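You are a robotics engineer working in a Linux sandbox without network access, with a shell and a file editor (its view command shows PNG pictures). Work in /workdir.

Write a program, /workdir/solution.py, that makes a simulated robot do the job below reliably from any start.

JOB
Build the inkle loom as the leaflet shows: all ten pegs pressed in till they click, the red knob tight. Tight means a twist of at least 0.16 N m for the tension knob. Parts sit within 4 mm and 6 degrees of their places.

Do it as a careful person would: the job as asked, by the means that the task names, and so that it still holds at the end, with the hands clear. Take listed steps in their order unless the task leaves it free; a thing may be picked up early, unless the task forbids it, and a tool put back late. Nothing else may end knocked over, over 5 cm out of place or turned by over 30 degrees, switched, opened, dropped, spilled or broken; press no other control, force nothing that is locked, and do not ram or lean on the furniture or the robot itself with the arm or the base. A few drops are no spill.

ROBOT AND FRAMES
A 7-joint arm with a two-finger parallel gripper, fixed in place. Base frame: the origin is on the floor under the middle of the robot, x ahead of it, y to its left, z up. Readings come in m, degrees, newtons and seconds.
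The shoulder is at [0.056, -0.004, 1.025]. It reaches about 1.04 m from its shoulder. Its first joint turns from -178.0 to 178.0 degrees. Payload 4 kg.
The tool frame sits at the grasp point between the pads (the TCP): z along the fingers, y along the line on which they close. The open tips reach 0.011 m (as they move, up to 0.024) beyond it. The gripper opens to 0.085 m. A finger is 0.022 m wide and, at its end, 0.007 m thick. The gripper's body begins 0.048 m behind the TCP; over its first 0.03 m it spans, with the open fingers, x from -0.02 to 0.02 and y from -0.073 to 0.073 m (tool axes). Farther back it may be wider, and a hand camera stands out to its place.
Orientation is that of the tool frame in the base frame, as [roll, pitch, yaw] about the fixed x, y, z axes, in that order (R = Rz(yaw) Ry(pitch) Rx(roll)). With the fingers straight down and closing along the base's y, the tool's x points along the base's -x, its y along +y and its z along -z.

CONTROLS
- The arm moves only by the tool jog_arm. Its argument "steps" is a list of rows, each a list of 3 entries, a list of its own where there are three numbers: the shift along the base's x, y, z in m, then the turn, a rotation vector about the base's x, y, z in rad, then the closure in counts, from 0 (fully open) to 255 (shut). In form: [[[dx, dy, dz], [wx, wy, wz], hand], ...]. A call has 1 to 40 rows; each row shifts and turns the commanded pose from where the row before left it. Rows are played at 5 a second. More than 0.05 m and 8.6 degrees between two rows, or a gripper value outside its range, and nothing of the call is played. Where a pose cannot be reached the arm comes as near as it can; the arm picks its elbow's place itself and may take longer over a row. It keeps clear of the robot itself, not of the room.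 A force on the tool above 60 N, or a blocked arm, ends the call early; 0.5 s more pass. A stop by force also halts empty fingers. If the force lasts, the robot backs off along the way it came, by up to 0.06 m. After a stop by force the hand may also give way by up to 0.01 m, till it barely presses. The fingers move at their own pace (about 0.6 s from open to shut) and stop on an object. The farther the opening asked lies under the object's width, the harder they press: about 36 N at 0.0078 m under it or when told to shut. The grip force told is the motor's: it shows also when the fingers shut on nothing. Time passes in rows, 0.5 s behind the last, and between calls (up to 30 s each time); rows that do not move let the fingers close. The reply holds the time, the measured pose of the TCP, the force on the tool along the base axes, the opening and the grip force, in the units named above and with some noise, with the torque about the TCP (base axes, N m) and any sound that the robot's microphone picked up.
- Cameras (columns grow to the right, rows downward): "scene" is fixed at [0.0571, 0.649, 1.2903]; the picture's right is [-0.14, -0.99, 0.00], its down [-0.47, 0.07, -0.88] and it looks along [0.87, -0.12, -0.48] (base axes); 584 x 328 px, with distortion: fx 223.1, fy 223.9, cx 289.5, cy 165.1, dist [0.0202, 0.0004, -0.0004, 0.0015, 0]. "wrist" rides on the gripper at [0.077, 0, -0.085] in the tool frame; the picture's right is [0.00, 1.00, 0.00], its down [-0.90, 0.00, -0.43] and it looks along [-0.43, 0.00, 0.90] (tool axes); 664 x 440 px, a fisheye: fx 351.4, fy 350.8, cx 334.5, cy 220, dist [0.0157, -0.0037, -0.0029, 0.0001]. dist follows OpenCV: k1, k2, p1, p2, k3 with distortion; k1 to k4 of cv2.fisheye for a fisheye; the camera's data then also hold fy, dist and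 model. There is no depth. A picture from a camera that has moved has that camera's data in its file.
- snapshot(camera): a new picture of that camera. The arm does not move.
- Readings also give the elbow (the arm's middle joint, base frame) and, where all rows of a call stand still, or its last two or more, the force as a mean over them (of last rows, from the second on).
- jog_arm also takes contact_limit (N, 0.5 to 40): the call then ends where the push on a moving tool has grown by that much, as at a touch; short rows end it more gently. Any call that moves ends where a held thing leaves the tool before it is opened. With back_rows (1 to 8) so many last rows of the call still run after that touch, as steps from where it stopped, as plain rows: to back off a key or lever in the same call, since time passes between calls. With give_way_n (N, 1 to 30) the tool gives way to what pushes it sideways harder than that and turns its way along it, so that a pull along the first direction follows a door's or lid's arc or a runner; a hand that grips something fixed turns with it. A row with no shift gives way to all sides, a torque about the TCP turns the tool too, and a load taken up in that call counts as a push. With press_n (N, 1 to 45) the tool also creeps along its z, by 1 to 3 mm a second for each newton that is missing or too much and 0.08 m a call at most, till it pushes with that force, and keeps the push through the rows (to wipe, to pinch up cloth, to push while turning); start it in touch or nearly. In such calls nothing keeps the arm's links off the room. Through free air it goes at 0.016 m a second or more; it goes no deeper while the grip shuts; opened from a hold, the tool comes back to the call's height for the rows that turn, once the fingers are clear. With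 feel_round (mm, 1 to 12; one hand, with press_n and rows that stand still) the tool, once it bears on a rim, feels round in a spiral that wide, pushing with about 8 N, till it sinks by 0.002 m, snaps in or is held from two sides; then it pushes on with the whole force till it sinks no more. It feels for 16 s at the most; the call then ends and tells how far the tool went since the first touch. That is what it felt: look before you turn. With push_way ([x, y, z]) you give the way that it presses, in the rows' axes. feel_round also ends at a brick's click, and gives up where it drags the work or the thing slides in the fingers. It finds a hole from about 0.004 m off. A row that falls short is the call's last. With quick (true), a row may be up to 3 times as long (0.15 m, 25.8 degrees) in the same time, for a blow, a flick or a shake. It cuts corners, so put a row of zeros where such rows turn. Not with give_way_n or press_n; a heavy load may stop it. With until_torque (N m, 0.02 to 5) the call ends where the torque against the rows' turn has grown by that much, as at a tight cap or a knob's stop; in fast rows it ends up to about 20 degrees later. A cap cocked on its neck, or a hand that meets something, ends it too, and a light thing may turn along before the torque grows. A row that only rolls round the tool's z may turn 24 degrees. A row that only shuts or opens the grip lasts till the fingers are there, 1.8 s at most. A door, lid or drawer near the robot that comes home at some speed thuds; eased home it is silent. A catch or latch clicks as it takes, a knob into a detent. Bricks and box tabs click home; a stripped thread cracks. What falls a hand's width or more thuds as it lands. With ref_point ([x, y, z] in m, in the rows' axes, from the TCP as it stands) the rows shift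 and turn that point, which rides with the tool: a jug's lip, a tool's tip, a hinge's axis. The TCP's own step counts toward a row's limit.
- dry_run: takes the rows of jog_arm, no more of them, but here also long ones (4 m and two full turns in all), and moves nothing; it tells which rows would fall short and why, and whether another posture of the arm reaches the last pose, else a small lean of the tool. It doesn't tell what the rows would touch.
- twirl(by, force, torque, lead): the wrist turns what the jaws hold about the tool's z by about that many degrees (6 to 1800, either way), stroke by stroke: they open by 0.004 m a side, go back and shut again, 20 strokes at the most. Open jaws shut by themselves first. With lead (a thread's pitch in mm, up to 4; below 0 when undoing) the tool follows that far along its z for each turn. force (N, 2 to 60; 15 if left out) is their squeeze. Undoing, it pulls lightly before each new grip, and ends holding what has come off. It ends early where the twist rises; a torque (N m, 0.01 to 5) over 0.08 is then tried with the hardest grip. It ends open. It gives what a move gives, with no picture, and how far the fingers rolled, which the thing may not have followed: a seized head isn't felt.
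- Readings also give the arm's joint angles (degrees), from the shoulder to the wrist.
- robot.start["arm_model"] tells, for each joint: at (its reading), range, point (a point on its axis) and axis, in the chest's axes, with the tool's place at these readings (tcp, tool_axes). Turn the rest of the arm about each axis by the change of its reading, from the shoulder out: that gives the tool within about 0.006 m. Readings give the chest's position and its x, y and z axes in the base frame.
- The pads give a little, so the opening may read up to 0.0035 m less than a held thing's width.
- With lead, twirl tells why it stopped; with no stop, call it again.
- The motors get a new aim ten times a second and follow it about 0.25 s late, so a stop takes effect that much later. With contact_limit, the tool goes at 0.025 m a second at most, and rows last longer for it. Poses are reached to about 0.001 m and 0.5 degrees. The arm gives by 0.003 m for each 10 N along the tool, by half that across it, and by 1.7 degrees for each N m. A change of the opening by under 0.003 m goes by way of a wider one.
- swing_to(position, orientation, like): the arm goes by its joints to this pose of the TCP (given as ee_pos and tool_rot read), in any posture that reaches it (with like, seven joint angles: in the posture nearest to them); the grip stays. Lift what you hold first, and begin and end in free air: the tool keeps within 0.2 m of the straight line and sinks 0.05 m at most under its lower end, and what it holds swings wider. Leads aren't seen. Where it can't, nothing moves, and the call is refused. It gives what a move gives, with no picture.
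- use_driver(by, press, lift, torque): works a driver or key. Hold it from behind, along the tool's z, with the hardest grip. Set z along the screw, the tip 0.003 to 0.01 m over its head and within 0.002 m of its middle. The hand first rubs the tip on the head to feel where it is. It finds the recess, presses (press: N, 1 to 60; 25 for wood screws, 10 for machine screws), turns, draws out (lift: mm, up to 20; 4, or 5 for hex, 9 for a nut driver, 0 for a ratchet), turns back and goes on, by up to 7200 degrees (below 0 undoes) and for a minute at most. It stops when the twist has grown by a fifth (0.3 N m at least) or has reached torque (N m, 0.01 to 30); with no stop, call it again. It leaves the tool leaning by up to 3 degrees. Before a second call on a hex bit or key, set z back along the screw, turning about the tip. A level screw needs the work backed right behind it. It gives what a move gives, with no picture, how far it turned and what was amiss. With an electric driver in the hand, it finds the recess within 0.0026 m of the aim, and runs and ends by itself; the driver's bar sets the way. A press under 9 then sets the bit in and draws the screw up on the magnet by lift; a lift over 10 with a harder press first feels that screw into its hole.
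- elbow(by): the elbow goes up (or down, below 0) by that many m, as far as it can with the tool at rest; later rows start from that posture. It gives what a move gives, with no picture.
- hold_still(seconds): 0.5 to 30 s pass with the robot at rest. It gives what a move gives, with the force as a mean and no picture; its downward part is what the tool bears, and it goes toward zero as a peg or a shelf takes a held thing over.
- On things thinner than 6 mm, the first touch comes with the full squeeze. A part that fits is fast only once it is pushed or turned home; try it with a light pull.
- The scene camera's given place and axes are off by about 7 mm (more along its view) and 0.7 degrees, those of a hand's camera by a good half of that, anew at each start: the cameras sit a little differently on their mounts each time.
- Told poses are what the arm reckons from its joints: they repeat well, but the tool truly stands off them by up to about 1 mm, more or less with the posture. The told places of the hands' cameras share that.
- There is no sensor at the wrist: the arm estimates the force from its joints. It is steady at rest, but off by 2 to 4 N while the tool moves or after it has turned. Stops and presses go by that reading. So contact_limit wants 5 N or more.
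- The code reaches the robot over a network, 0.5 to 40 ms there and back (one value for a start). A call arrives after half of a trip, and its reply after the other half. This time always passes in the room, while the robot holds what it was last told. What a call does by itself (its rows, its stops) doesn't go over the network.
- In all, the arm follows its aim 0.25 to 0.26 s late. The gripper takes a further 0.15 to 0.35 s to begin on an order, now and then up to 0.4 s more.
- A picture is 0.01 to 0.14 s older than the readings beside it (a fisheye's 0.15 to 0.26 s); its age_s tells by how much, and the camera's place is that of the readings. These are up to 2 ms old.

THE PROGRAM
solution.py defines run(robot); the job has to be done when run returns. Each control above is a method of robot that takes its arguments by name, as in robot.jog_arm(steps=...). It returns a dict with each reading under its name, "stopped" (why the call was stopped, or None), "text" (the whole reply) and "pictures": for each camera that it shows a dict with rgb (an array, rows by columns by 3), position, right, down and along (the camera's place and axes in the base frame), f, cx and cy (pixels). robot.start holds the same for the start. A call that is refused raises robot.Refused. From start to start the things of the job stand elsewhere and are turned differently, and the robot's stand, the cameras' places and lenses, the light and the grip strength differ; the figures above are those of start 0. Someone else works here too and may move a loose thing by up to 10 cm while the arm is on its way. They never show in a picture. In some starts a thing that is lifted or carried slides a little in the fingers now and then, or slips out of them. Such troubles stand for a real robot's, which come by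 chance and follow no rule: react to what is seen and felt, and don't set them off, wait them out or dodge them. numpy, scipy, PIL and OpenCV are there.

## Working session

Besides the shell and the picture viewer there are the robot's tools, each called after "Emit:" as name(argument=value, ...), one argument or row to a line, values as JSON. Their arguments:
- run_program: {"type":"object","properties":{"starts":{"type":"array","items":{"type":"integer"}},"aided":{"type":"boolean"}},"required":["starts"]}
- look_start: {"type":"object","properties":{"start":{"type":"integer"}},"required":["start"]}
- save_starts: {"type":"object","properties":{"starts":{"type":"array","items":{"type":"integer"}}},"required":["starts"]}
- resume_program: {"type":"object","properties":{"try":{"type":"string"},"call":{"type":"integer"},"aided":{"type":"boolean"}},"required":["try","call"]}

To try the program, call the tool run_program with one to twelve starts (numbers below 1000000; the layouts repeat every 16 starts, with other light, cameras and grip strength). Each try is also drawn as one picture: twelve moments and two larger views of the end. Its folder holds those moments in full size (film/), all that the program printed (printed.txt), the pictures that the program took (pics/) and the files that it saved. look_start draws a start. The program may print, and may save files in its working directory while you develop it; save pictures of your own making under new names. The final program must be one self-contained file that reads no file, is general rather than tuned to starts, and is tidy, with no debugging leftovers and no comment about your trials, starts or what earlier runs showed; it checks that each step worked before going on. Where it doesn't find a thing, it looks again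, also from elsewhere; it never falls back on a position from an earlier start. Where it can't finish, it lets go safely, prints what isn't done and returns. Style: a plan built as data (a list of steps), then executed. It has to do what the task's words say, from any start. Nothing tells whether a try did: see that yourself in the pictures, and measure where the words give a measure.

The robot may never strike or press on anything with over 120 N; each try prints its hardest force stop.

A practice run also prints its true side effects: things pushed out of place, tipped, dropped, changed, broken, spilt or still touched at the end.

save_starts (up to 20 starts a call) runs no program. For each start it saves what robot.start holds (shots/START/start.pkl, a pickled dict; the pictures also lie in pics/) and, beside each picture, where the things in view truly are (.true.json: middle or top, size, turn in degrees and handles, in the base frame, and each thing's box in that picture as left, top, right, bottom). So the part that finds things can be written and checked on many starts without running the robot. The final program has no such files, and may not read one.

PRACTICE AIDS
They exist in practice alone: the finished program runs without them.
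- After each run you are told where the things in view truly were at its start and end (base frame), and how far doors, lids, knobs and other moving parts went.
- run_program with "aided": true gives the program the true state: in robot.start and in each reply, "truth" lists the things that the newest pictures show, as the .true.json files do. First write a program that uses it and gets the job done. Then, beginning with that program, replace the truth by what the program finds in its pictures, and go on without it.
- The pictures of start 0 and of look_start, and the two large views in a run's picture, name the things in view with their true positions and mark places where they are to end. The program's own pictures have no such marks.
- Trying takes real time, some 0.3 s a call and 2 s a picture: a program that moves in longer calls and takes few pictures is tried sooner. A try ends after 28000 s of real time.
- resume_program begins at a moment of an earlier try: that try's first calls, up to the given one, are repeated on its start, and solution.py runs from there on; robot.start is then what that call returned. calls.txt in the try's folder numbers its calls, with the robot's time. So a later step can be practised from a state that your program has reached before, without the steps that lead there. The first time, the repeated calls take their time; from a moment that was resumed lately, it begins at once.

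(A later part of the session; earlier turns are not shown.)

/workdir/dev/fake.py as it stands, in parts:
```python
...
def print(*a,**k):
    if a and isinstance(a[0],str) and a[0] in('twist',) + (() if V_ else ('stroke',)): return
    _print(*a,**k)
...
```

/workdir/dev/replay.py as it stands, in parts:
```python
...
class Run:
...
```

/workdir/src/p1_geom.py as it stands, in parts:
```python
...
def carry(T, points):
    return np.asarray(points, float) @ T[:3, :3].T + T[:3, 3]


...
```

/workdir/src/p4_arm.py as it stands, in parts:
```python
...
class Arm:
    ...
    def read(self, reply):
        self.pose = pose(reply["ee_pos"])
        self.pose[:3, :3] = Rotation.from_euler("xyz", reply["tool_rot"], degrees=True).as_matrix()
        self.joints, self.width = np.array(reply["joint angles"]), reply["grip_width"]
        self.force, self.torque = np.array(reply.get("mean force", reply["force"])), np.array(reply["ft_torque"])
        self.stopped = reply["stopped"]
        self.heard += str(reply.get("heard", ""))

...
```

```bash
cd /workdir; grep -E 'check_seat block' runs/035_start86/log.txt | head -3 | cut -c1-170; python3 - <<'E'
exec(open('/workdir/dev/replay.py').read())
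for n in ('035_start86','035_start81','035_start84','035_start85'):
    R=Run(n); out=[]; base=None
    for e in R.trace:
        if e[0]=='fit' and e[2]=='base': base=e[-2]
        if e[0]=='pic' and base is not None and 16<e[1]<52:
            for t in e[4]:
                if t['name']=='tension block': out.append('%d:%.0f'%(e[1],carry(inv(base),t['centre'])[0]*1000))
    print(n,*out)
E
grep -E 'STEP [2345]|stroke' runs/035_start86/log.txt | head -24 | cut -c1-100;  grep -E 'check_hold' runs/035_start85/log.txt | sed 's/  */ /g' | cut -c1-140; grep -B12 'TROUBLE c94' runs/035_start81/log.txt | sed 's/  */ /g' | cut -c1-170
```

```text
  fit#419 check_seat block [17] sup 0.97 n264 moved [ 0.4  0.4 -1. ] [-0.5 -0.4 -0.5] err [ 0.2 -0.5 -2.3] yaw -45.7/-45 tilt 0.6/0
  fit#592 check_seat block [50] sup 0.48 n127 moved [ 1.9 -0.5  0. ] [ 0.1 -0.1  0. ] err [-2.  -0.3 -1.3] yaw -44.8/-45 tilt 0.1/0
  fit#595 check_seat block [51] sup 0.91 n218 moved [ 4.6  0.3 -1.8] [-0.8  0.7  0.6] err [ 0.2  1.8 -3.2] yaw -44.3/-45 tilt 1.0/0
035_start86 17:46 18:46 19:46 20:46 21:46 22:46 23:46 24:46 25:46 26:46 27:51 28:50 29:50 30:50 31:51 32:51 33:50 34:50 35:50 36:50 37:50 38:50 39:50 40:50 41:50 42:51 43:50 44:51 45:50 46:50 47:50 48:50 49:50 50:50 51:50
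035_start81 17:46 18:46 19:46 20:46 21:46 22:46 23:46 24:46 25:46 26:46 27:47 28:47 29:47 30:47 31:47 32:47 33:47 34:48 35:48 36:48 37:47 38:47 39:46 40:46 41:46 42:47 43:47 44:47 45:47 46:47 47:47 48:47 49:47 50:47 51:47
035_start84 17:47 18:47 19:47 20:47 21:47 22:46 23:46 24:46 25:46 26:46 27:46 28:45 29:45 30:45 31:45 32:45 33:45 34:45 35:45 36:45 37:45 38:46 39:45 40:45 41:45 42:45 43:45 44:45 45:45 46:45 47:45 48:45 49:45 50:45 51:45
035_start85 17:22 18:1 19:1 20:1 21:1 22:48 23:48 24:48 25:48 26:48 27:48 28:48 29:47 30:47 31:47 32:47 33:47 34:47 35:47 36:48 37:48 38:47 39:48 40:47 41:48 42:47 43:47 44:47 45:47 46:46 47:47 48:47 49:47 50:47 51:47
STEP 2 put the washer on the stud call 58 t 85.1 cpu 24
STEP 3 start the knob on the stud call 83 t 125.7 cpu 26
STEP 4 turn the knob tight call 108 t 155.2 cpu 29
stroke 248 slip 0.1 stalls 0 [-0.1 -0.3 -0.1]
stroke 408 slip 1.7 stalls 0 [-0.1  0.1 -0. ]
stroke 568 slip 0.9 stalls 0 [-0.  -0.1 -0.2]
stroke 727 slip 0.1 stalls 0 [0.1 0.2 0.1]
stroke 887 slip 1.7 stalls 0 [-0.2 -0.1 -0. ]
stroke 1047 slip 1.4 stalls 0 [-0.  -0.1 -0. ]
stroke 1207 slip 0.0 stalls 0 [0.  0.1 0.1]
stroke 1367 slip 2.3 stalls 0 [ 0.  -0.1 -0. ]
stroke 1527 slip 0.1 stalls 0 [ 0.1 -0.1 -0.1]
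stroke 1687 slip 0.3 stalls 0 [-0.1 -0.1  0. ]
stroke 1847 slip 1.9 stalls 0 [ 0.1 -0.3  0. ]
stroke 2006 slip 0.8 stalls 0 [ 0.1 -0.1 -0.1]
stroke 2166 slip 0.9 stalls 0 [ 0.2  0.  -0. ]
stroke 2240 slip 0.5 stalls 0 [ 0.  -0.1  0.1]
stroke 2255 slip 0.1 stalls 0 [-0.  -0.1  0. ]
stroke 2270 slip 0.0 stalls 0 [0.1 0.1 0.1]
stroke 2284 slip 0.1 stalls 0 [-0.2 -0.  -0.2]
stroke 2298 slip 14.6 stalls 1 [-0.1  0.2 -0.1]
stroke 2313 slip 14.3 stalls 2 [-0.1  0.1  0.1]
stroke 2327 slip 14.0 stalls 1 [ 0.2 -0.1  0.1]
stroke 2342 slip 14.6 stalls 2 [-0.2  0.1 -0.1]
 fit#415 check_hold block [16] sup 0.38 n261 moved [ 3.5 -0.1 -1.5] [ 0.1 -1.7 0.1] err [ 2.8 -0.3 7.2] yaw -44.7/-45 tilt 1.9/9
 fit#419 check_hold block [18] sup 0.41 n262 moved [ 0. 3.1 -1.8] [0.1 0.4 0.2] err [0.3 3.4 7.1] yaw 45.1/45 tilt 0.3/9
 fit#443 check_hold block [22] sup 0.78 n257 moved [-1.1 -0.2 -1.4] [ 0. -2.3 -0.1] err [-2.3 -0.6 -1.1] yaw -44.8/-45 tilt 2.3/0
 fit#471 check_hold washer [27] sup 0.93 n58 moved [ 0. 0.6 -0.2] [ 0. 0. -0.] err [-0.4 0. -1.3] yaw 15.0/-34 tilt 0.3/1
 fit#555 check_hold knob [32] sup 0.92 n86 moved [ 0.1 -0.3 -0.6] [ 0.4 -0.7 0. ] err [-0.3 -0.3 -0.6] yaw 14.7/6 tilt 0.8/1
 fit#666 check_hold short post [54] sup 0.73 n172 moved [-0.2 0.5 -2.3] [ 4.5 0. -0.4] err [-0.9 0.3 -1.1] yaw -45.3/-46 tilt 94.4/94
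 fit#710 check_hold medium post [59] sup 0.86 n197 moved [-0.1 0.3 -1.6] [ 0. 0. -0.3] err [-1.5 0.5 -1.9] yaw 74.6/75 tilt 0.1/0
 fit#750 check_hold medium post [63] sup 0.83 n220 moved [-0.2 0.5 -3.7] [ 0. 0. -0.2] err [-0.5 0.2 -1.3] yaw -45.5/-45 tilt 89.8/89
 fit#778 check_hold tall post [68] sup 0.79 n210 moved [-0.4 0.9 -1.5] [-1.5 0. -0.5] err [-0.7 1. -1.9] yaw -45.9/-45 tilt 88.5/90
 fit#820 check_hold peg [73] sup 0.72 n51 moved [-0.1 1.1 0.5] [ 1.3 -0. -0.1] err [-0.5 1.9 -1.1] yaw -45.4/-45 tilt 1.0/88
 fit#861 check_hold peg [78] sup 0.51 n55 moved [-0. -0.2 -0.5] [-1.1 0. 0. ] err [-0.9 -0.6 -0.4] yaw -45.2/-45 tilt 3.2/88
 fit#902 check_hold peg [83] sup 0.50 n55 moved [-0. 1.2 0.5] [-0. 0. 0.1] err [-0.7 0.7 -0.5] yaw -45.5/-46 tilt 1.8/88
 fit#943 check_hold peg [88] sup 0.34 n54 moved [-0. 0.9 0.5] [ 0.4 -0. 0. ] err [-0.5 0.8 -1.2] yaw -45.5/-45 tilt 1.4/88
 fit#947 check_hold peg [90] sup 0.89 n54 moved [-0.2 -0.8 0.6] [ 0.2 -0. 0.1] err [-0.4 -0.8 -1.3] yaw 135.2/135 tilt 0.1/90
 fit#985 check_hold peg [94] sup 0.48 n56 moved [-0.1 0.8 0.7] [-0.2 0. -0. ] err [-0.1 -0.5 -0.7] yaw -45.2/-45 tilt 2.3/88
 fit#1026 check_hold peg [99] sup 0.65 n48 moved [-0. 1. 0.5] [-0. -0. -0.] err [-0.2 0.8 -0.5] yaw -45.6/-46 tilt 1.7/89
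 fit#1067 check_hold peg [104] sup 0.58 n58 moved [-0.1 0.7 -0.1] [ 0.3 -0. 0. ] err [-0.6 0.8 -1.1] yaw -45.4/-45 tilt 1.9/88
 fit#1108 check_hold peg [109] sup 0.57 n57 moved [-0. 1.4 0.7] [ 0.6 -0. -0. ] err [-0.5 2. -1.6] yaw -45.6/-46 tilt 1.4/88
 fit#1149 check_hold peg [114] sup 0.48 n57 moved [-0.1 0.2 -0.2] [-0.4 0. 0.1] err [-0.7 0.4 -0.2] yaw -45.3/-46 tilt 2.5/88
 fit#1190 check_hold peg [119] sup 0.47 n55 moved [-0. 1. 0.3] [-0.1 -0. 0. ] err [-0.4 1.4 -1.7] yaw -45.5/-46 tilt 2.0/88
 fit#1231 check_hold peg [124] sup 0.30 n51 moved [-0. 0.6 0.3] [-0. -0. 0.] err [-0.2 1. -1.2] yaw -45.6/-46 tilt 2.1/88
 fit#1235 check_hold peg [126] sup 0.86 n54 moved [-0.2 -0.8 0.4] [0. 0. 0.1] err [-0.1 -0.9 -1.5] yaw 135.3/135 tilt 0.1/90
 fit#1273 check_hold peg [130] sup 0.32 n60 moved [-0. -0.3 -0.3] [-0.9 -0. 0. ] err [-0.4 -0.3 -1. ] yaw -45.2/-45 tilt 3.0/88
 fit#1277 check_hold peg [132] sup 0.29 n35 moved [ 0. 0.5 -0.2] [ 0.1 -0. -0. ] err [-1.8 0.6 48.7] yaw 134.9/135 tilt 0.2/90
 fit#1315 check_hold peg [136] sup 0.41 n60 moved [-0. -0.1 -0.1] [-0.1 -0. -0. ] err [-0.6 0.4 -0.6] yaw -45.2/-45 tilt 1.8/88
 fit#1319 check_hold peg [138] sup 0.86 n58 moved [-0.2 -0.1 -0.1] [ 0.2 -0. 0.2] err [-0.4 -0.5 -0.3] yaw 135.1/135 tilt 0.2/90
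 fit#1357 check_hold peg [142] sup 0.50 n58 moved [-0. 0.4 -0.1] [-0.7 0. 0. ] err [-0.1 1.2 -0.9] yaw -45.4/-46 tilt 2.6/87
 recognise#512 knob [23, 24] 1 of 1 cpu 2.0
 [ 97.2 -200.1 -25.8] err [ 0.2 0.3 -0. ] yaw 0.1/26 tilt 0.0/0
 pick knob tilt 0 w 0.031 cost 0
 c87 t117.0 try_route<travel n3 [347.8 395.4 846. ] F [-1. -2.4 -0.5] w50.8 q [ 10 34 9 99 -6 46 -28] 
 pic 25 off [-0.1 -0.1 -0.2] 0.30
 fit#516 confirm knob [23, 24, 25] sup 0.85 n325 moved [-0. -0.2 -0.4] [-0.2 -0.2 0. ] err [ 0. 0.1 -0.3] yaw 0.1/26 tilt 0.3/0
 fit#517 confirm knob [25] sup 0.84 n108 moved [ 0.1 -0.2 0. ] [-0. -0. -0.] err [ 0.1 -0.1 -0.3] yaw 0.1/26 tilt 0.0/0
 c90 t118.7 pick<pick n2 [347. 394.6 797. ] F [-0. -2.5 0.5] w50.8 q [ 9 39 8 102 -8 40 -27] 
 c91 t120.4 feel<pick n6 {'contact_limit': 9} [347.2 394.8 774.9] F [-0.4 0.1 1.8] w50.8 q [ 9 42 7 102 -8 37 -26] 
 c92 t122.0 grip<pick n1 [347.2 394.8 775.1] F [-0.7 0. 1.6] w0.0 q [ 9 42 7 102 -8 37 -26] 
 c93 t123.3 grip<release n1 [347.2 394.8 775.1] F [-0.9 -0.6 0.9] w51.2 q [ 9 42 7 102 -8 37 -26] 
 c94 t124.2 release<pick n2 [347.1 395.5 845.8] F [-1.5 1.2 0. ] w51.2 q [ 10 34 8 99 -7 47 -28] 
TROUBLE c94 p25 the fingers did not get round the knob
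```

```bash
cd /workdir; wc -l src/*; cat src/p0_head.py src/p1_geom.py src/p2_parts.py
```

```text
   13 src/p0_head.py
  153 src/p1_geom.py
  183 src/p2_parts.py
  267 src/p3_vision.py
  221 src/p4_arm.py
  235 src/p5_scout.py
  162 src/p6_plan.py
  365 src/p7_job.py
 1599 total
"""Builds the inkle loom: finds the parts with the wrist camera and fits them in the leaflet's order.

Lengths are in metres and angles in degrees; a pose is a 4 x 4 matrix in the robot's base frame.
"""
import itertools
from contextlib import suppress
from dataclasses import dataclass, field, replace

import cv2
import numpy as np
from numpy.linalg import inv, norm
from scipy.spatial.transform import Rotation


# ---------------------------------------------------------------- geometry

X, Y, Z = np.eye(3)


def unit(a):
    a = np.asarray(a, float)
    return a / (norm(a, axis=-1, keepdims=True) + 1e-12)


def sin(angle):
    return np.sin(np.radians(angle))


def cos(angle):
    return np.cos(np.radians(angle))


def pose(place=(0, 0, 0), turn=(0, 0, 0)):
    """The pose at a place, turned by a rotation vector."""
    T = np.eye(4)
    T[:3, :3] = Rotation.from_rotvec(np.array(turn, float), degrees=True).as_matrix()
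    T[:3, 3] = place
    return T


def frame(place, z, x):
    """The pose at a place with the given z axis and its x axis as near to x as it can be."""
    z = unit(z)
    x = unit(x - z * (x @ z))
    T = pose(place)
    T[:3, :3] = np.array([x, np.cross(z, x), z]).T
    return T


def shifted(T, by):
    return pose(by) @ T


def backed(T, distance):
    """The pose drawn back along its own z."""
    return T @ pose(-Z * distance)


def turned(T, point, turn):
    return pose(point, turn) @ pose(-np.asarray(point)) @ T


def carry(T, points):
    return np.asarray(points, float) @ T[:3, :3].T + T[:3, 3]


def turn_between(A, B):
    return Rotation.from_matrix(B[:3, :3] @ A[:3, :3].T).as_rotvec(degrees=True)


def angle_between(a, b):
    return np.degrees(np.arccos(np.clip(unit(a) @ unit(b), -1, 1)))


def tilt_of(T):
    return angle_between(T[:3, 2], Z)


def between(A, B, step=0.04, laps=0):
    """Poses from A to B: z swings the short way while the pose rolls about it, with laps whole turns added."""
    swing = unit(np.cross(A[:3, 2], B[:3, 2])) * angle_between(A[:3, 2], B[:3, 2])
    x = pose(turn=swing)[:3, :3] @ A[:3, 0]
    roll = np.degrees(np.arctan2(-x @ B[:3, 1], x @ B[:3, 0])) + 360 * laps
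    way = B[:3, 3] - A[:3, 3]
    n = int(np.ceil(max(norm(way) / step, np.hypot(norm(swing), roll) / 8, 1)))
    t = np.arange(1, n + 1)[:, None] / n
    poses = np.tile(np.eye(4), (n, 1, 1))
    poses[:, :3, :3] = (Rotation.from_rotvec(swing * t, degrees=True).as_matrix() @ A[:3, :3]
                        @ Rotation.from_rotvec(Z * roll * t, degrees=True).as_matrix())
    poses[:, :3, 3] = A[:3, 3] + way * t
    return list(poses)


def through(*poses, step=0.04):
    return [T for A, B in zip(poses, poses[1:]) for T in between(A, B, step)]


class Kinematics:
    """Tells where the joints go, so that moves can be chosen that keep off their limits."""

    SWIVELS = np.array([0, 20, -20, 40, -40, 60, -60])

    def __init__(self, start):
        model = start["arm_model"]
        self.points = np.array(model["point"]) + start["chest position"]
        self.axes, self.at, self.limits = unit(model["axis"]), np.array(model["at"]), np.array(model["range"])
        self.tool = pose(np.add(model["tcp"], start["chest position"]))
        self.tool[:3, :3] = np.transpose(model["tool_axes"])
        self.shoulder = np.r_[self.points[0, :2], self.points[1, 2]]
        self.upper, self.fore, self.hand = norm(
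            np.diff([self.shoulder, self.points[3], self.points[5], self.tool[:3, 3]], axis=0), axis=-1)

    def forward(self, joints):
        """The tool's poses and Jacobians for rows of joint angles."""
        chain, points, axes = np.tile(np.eye(4), (len(joints), 1, 1)), [], []
        turns = Rotation.from_rotvec(((joints - self.at)[..., None] * self.axes).reshape(-1, 3), degrees=True)
        links = np.tile(np.eye(4), (len(joints), 7, 1, 1))
        links[..., :3, :3] = turns.as_matrix().reshape(-1, 7, 3, 3)
        links[..., :3, 3] = self.points - (links[..., :3, :3] @ self.points[..., None])[..., 0]
        for i in range(7):
            points.append(chain[:, :3, :3] @ self.points[i] + chain[:, :3, 3])
            axes.append(chain[:, :3, :3] @ self.axes[i])
            chain = chain @ links[:, i]
        tools, points, axes = chain @ self.tool, np.stack(points, 1), np.stack(axes, 1)
        return tools, np.concatenate([np.cross(axes, tools[:, None, :3, 3] - points), axes], -1).transpose(0, 2, 1)

    def postures(self, T):
        """Joint angles that give a pose, for several swivels of the elbow."""
        swivel = self.SWIVELS[:, None]
        wrist = T[:3, 3] - self.hand * T[:3, 2] - self.shoulder
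        line, span = unit(wrist), np.clip(norm(wrist), 0.15, self.upper + self.fore - 1e-5)
        foot = (self.upper ** 2 - self.fore ** 2 + span ** 2) / (2 * span)
        side = unit(np.cross(Z, line))
        out = cos(swivel) * np.cross(line, side) + sin(swivel) * side
        elbow = foot * line + np.sqrt(self.upper ** 2 - foot ** 2) * out
        upper, fore = unit(elbow), unit(span * line - elbow)
        hinge, level = unit(np.cross(upper, fore)), unit(np.cross(Z, upper))
        M = np.stack([np.cross(hinge, fore), hinge, fore], -2) @ (T[:3, :3] * [-1, -1, 1])
        return np.degrees(np.stack([
            np.arctan2(upper[:, 1], upper[:, 0]), np.arccos(upper[:, 2]),
            np.arctan2((hinge * np.cross(level, upper)).sum(-1), (hinge * level).sum(-1)),
            np.arccos((upper * fore).sum(-1)), -np.arctan2(M[:, 1, 2], M[:, 0, 2]),
            np.arccos(np.clip(M[:, 2, 2], -1, 1)), -np.arctan2(M[:, 2, 1], -M[:, 2, 0])], -1))

    def margin(self, joints):
        """The degrees that joint angles keep from their limits, from a stretched arm and from a low elbow."""
        room = np.minimum(joints - self.limits[:, 0], self.limits[:, 1] + (0, 0, 0, 3, 0, 0, 0) - joints).min(-1)
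        return np.minimum(room, np.minimum(joints[..., 3] - 14, 105 - np.abs(joints[..., 1])))

    def ease(self, T):
        return self.margin(self.postures(T)).max()

    def follow(self, joints, path):
        """The margins along a path, as pose by posture, when the joints move as little as they can."""
        joints, margins = np.array(joints, float, ndmin=2), []
        for T in path:
            before = joints.copy()
            for share in (0.5, 1):
                tools, J = self.forward(joints)
                turn = np.cross(tools[:, :3, :3], T[:3, :3], axis=-2).sum(-1) / 2
                error = np.c_[T[:3, 3] - tools[:, :3, 3], turn][..., None] * share
                Jt = J.transpose(0, 2, 1)
                joints += np.degrees(Jt @ np.linalg.solve(J @ Jt + 1e-5 * np.eye(6), error))[..., 0]
            margins.append(np.minimum(self.margin(joints), 2 * (32 - np.abs(joints - before).max(-1))))
        return np.array(margins)


# ---------------------------------------------------------------- the kit, as drawn in the leaflet

MAT_SIZE = (0.860, 0.330, 0.011)
BASE_HEIGHT = 0.034
STUD = np.array([0.046, 0.020, 0.032])
MORTISE_X = {"short post": -0.135, "tall post": -0.050, "medium post": 0.135}
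MORTISE_Y = 0.020
MORTISE_DEPTH = 0.026
POST_LENGTH = {"short post": 0.114, "medium post": 0.154, "tall post": 0.234}
POST_FACE = 0.0075
TENON = 0.011
KNOB_LOBES = 12


def peg_holes(name):
    """How far each hole of a post is from its foot."""
    return np.arange(0.056, POST_LENGTH[name], 0.040)


def rectangle(x0, x1, y0, y1):
    return np.array([(x0, y0), (x1, y0), (x1, y1), (x0, y1)])


def arc(x, y, radius, start=0, end=360, pieces=24):
    angles = np.linspace(start, end, pieces + 1)[:pieces + (end - start < 360)]
    return np.stack([x + radius * cos(angles), y + radius * sin(angles)], -1)


def box_points(low, high, pitch):
    """Points spread over the faces of a box."""
    axes = [np.linspace(a, b, int(np.ceil((b - a) / pitch)) + 1) for a, b in zip(low, high)]
    points = np.stack(np.meshgrid(*axes), -1).reshape(-1, 3)
    return points[(np.isclose(points, low) | np.isclose(points, high)).any(-1)]


class Shape:
    """A part in its own frame: edges for the camera to match and boxes that hide things and take up room.

    An edge point is a row of place, direction, the two face normals beside it and whether a dark hole lies beyond.
    """

    def __init__(self, pitch, round_about=None, rough=0):
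        self.pitch, self.round_about, self.rough = pitch, round_about, rough
        self.edges = self.outlines = np.zeros((0, 13))
        self.rods, self.boxes = [], []

    def line(self, a, b, face, side, dark=0):
        n = max(1, round(norm(b - a) / self.pitch))
        rows = [np.r_[a + (b - a) * (i + 0.5) / n, unit(b - a), face, side, dark] for i in range(n)]
        self.edges = np.vstack([self.edges, rows])

    def ring(self, outline, z, face=Z, walled=True, dark=0, place=np.eye(4)):
        """A flat outline, given anticlockwise. Where it is walled, it also shows when only its wall is in view."""
        corners = carry(place, np.c_[outline, np.full(len(outline), z)])
        up, face = place[:3, 2], place[:3, :3] @ face
        for a, b in zip(corners, np.roll(corners, -1, 0)):
            wall = unit(np.cross(b - a, up))
            self.line(*((b, a) if dark else (a, b)), face, wall if walled else face, dark)
        return self

    def hole(self, outline, z, face=Z, dark=1):
        return self.ring(outline, z, face, walled=False, dark=dark)

    def prism(self, outline, low, high):
        return self.ring(outline, high).ring(outline, low, -Z).box((*outline.min(0), low), (*outline.max(0), high))

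    def rod(self, a, b, radius, solid=True):
        a, b = np.array(a, float), np.array(b, float)
        self.rods.append((a, b, radius))
        girth = radius * (1 - np.abs(unit(b - a)))
        return self.box(np.minimum(a, b) - girth, np.maximum(a, b) + girth) if solid else self

    def chamfer(self, end, out, radius, size):
        """The chamfered end of a rod, which shows in outline only."""
        for angle in np.arange(0, 360, 10):
            wall, along, _ = (frame(end, out, X) @ pose(turn=Z * angle))[:3, :3].T
            slope = unit(wall + out)
            self.outlines = np.vstack([self.outlines, np.r_[end + wall * (radius - size), along, out, slope, 0],
                                       np.r_[end + wall * radius - out * size, along, slope, wall, 0]])
        return self

    def box(self, low, high):
        self.boxes.append((np.array(low, float), np.array(high, float)))
        return self

    def points(self):
        return np.vstack([box_points(low, high, 0.008) for low, high in self.boxes])

    def seen_from(self, eye):
        """The edge points that face an eye, given in the part's frame, with the outlines of the rods."""

        def facing(rows):
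            return (unit(eye - rows[:, None, :3]) * rows[:, 6:12].reshape(-1, 2, 3)).sum(-1)

        rows = [self.edges[facing(self.edges).max(-1) > 0.08], self.outlines[facing(self.outlines).prod(-1) < 0]]
        for a, b, radius in self.rods:
            along = unit(b - a)
            to_eye = eye - a - along * ((eye - a) @ along)
            lean = radius / max(norm(to_eye), radius)
            for hand in (-1, 1):
                out = unit(to_eye) * lean + hand * np.cross(along, unit(to_eye)) * np.sqrt(1 - lean ** 2)
                spots = np.linspace(a, b, round(norm(b - a) / self.pitch) + 2)[1:-1] + out * radius
                rows.append(np.c_[spots, np.tile(np.r_[along, out, out, 0], (len(spots), 1))])
        rows = np.vstack(rows)
        return rows[~self.hides(eye, rows[:, :3], 0.0025)]

    def hides(self, eye, points, inset):
        """Which points lie behind the part, its boxes made smaller by inset."""
        hidden = np.zeros(len(points), bool)
        way = points - eye + 1e-9
        for low, high in self.boxes:
            cut = np.minimum(inset, (high - low) / 2.2)
            a, b = (low + cut - eye) / way, (high - cut - eye) / way
            enter, leave = np.minimum(a, b).max(-1), np.maximum(a, b).min(-1)
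            hidden |= (enter < leave) & (enter < 1) & (leave > 0)
        return hidden


def make_shapes():
    """The mat and the base have their origin on top, a post at its foot and a peg at its shoulder."""
    shapes = {"mat": Shape(0.012).ring(rectangle(*np.outer(MAT_SIZE[:2], (-0.5, 0.5)).ravel()), 0, walled=False)}
    base = shapes["base"] = Shape(0.003).prism(rectangle(-0.175, 0.175, -0.05, 0.05), -BASE_HEIGHT, -0.001)
    base.pitch = 0.0012
    for x in MORTISE_X.values():
        base.hole(rectangle(x - 0.0201, x + 0.0201, MORTISE_Y - 0.0075, MORTISE_Y + 0.0075), 0)
    base.box(STUD * (1, 1, 0) - (0.004, 0.004, 0), STUD + (0.004, 0.004, 0))
    block = shapes["block"] = Shape(0.002).prism(rectangle(-0.033, 0.033, -0.017, 0.017), -0.011, 0.011)
    block.rod((0.022, -0.017, 0), (0.022, -0.076, 0), 0.007).chamfer((0.022, -0.077, 0), -Y, 0.007, 0.0013)
    block.pitch = 0.001
    for way in (1, -1):
        block.hole(rectangle(-0.0095, 0.0095, -0.0045, 0.0045), 0.011 * way, Z * way)
    shapes["washer"] = Shape(0.002, round_about=2).prism(arc(0, 0, 0.014, pieces=40), -0.001, 0.001)
    shapes["knob"] = Shape(0.002, round_about=2, rough=0.0007).prism(arc(0, 0, 0.0155, pieces=40), -0.0035, 0.008)
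    shapes["knob"].rod(-0.0035 * Z, 0.008 * Z, 0.0157, solid=False).box((-0.009, -0.009, -0.008), (0.009, 0.009, 0))
    for way in (1, -1):
        shapes["washer"].ring(arc(0, 0, 0.0045), 0.001 * way, Z * way, walled=False)
        shapes["knob"].hole(arc(0, 0, 0.004), 0.008 * way, Z * way, dark=0)
        shapes["knob"].ring(arc(0, 0, 0.0065), 0.008 * way, Z * way, walled=False)
    for name, length in POST_LENGTH.items():
        outline = np.vstack([[(-0.02, 0), (0.02, 0)], arc(0.01, length - 0.01, 0.01, 0, 90, 4),
                             arc(-0.01, length - 0.01, 0.01, 90, 180, 4)])
        shapes[name] = Shape(0.002).prism(outline, -POST_FACE, POST_FACE)
        for y in peg_holes(name):
            shapes[name].hole(arc(0, y, 0.0055), POST_FACE)
    shapes["hole"] = Shape(0.001, round_about=2).hole(arc(0, 0, 0.0055), 0)
    peg = shapes["peg"] = Shape(0.0015, round_about=1)
    peg.rod(-0.069 * Y, 0 * Y, 0.0073).chamfer(-0.070 * Y, -Y, 0.0073, 0.0013)
    peg.rod(0.003 * Y, 0.010 * Y, 0.0048).chamfer(TENON * Y, Y, 0.0048, 0.001)
    return shapes


SHAPES = make_shapes()
PLINTH = Shape(1).box((-0.006, -0.020, -0.009), (0.006, 0.020, -0.001))
RACK = Shape(1).box((-0.02, -0.066, -0.012), (0.02, -0.057, -0.001)).box((-0.02, -0.016, -0.012), (0.02, -0.007, -0.001))
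FULLY_OPEN = 0.0853


def fingertip(width):
    """How far the fingertips reach beyond the tool's origin at an opening."""
    return np.sqrt(0.0575 ** 2 - (width / 2 - 0.0055) ** 2) - 0.033


def finger_boxes(width):
    """The gripper at an opening, as boxes in the tool's frame."""
    pad, tip = width / 2, fingertip(width)
    one_side = [((-0.011, pad, tip - 0.0375), (0.011, pad + 0.0075, tip)),
                ((-0.0135, pad, tip - 0.045), (0.0135, pad + 0.017, tip - 0.022)),
                ((-0.0195, pad, tip - 0.062), (0.0195, pad + 0.031, tip - 0.042)),
                ((-0.0195, 0, -0.095), (0.0195, max(0.064, pad + 0.031), -0.050))]
    mirrored = [((x0, -y1, z0), (x1, -y0, z1)) for (x0, y0, z0), (x1, y1, z1) in one_side]
    return [(np.array(low), np.array(high)) for low, high in one_side + mirrored]


WRIST_POINTS = np.vstack([box_points(low, high, 0.013) for low, high in [
    ((-0.053, -0.040, -0.140), (0.040, 0.040, -0.070)),
    ((0.040, -0.025, -0.150), (0.097, 0.025, -0.073)),
    ((-0.046, -0.046, -0.350), (0.046, 0.046, -0.140))]])


def hand_points(width):
    return np.vstack([WRIST_POINTS] + [box_points(low, high, 0.008) for low, high in finger_boxes(width)])
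```

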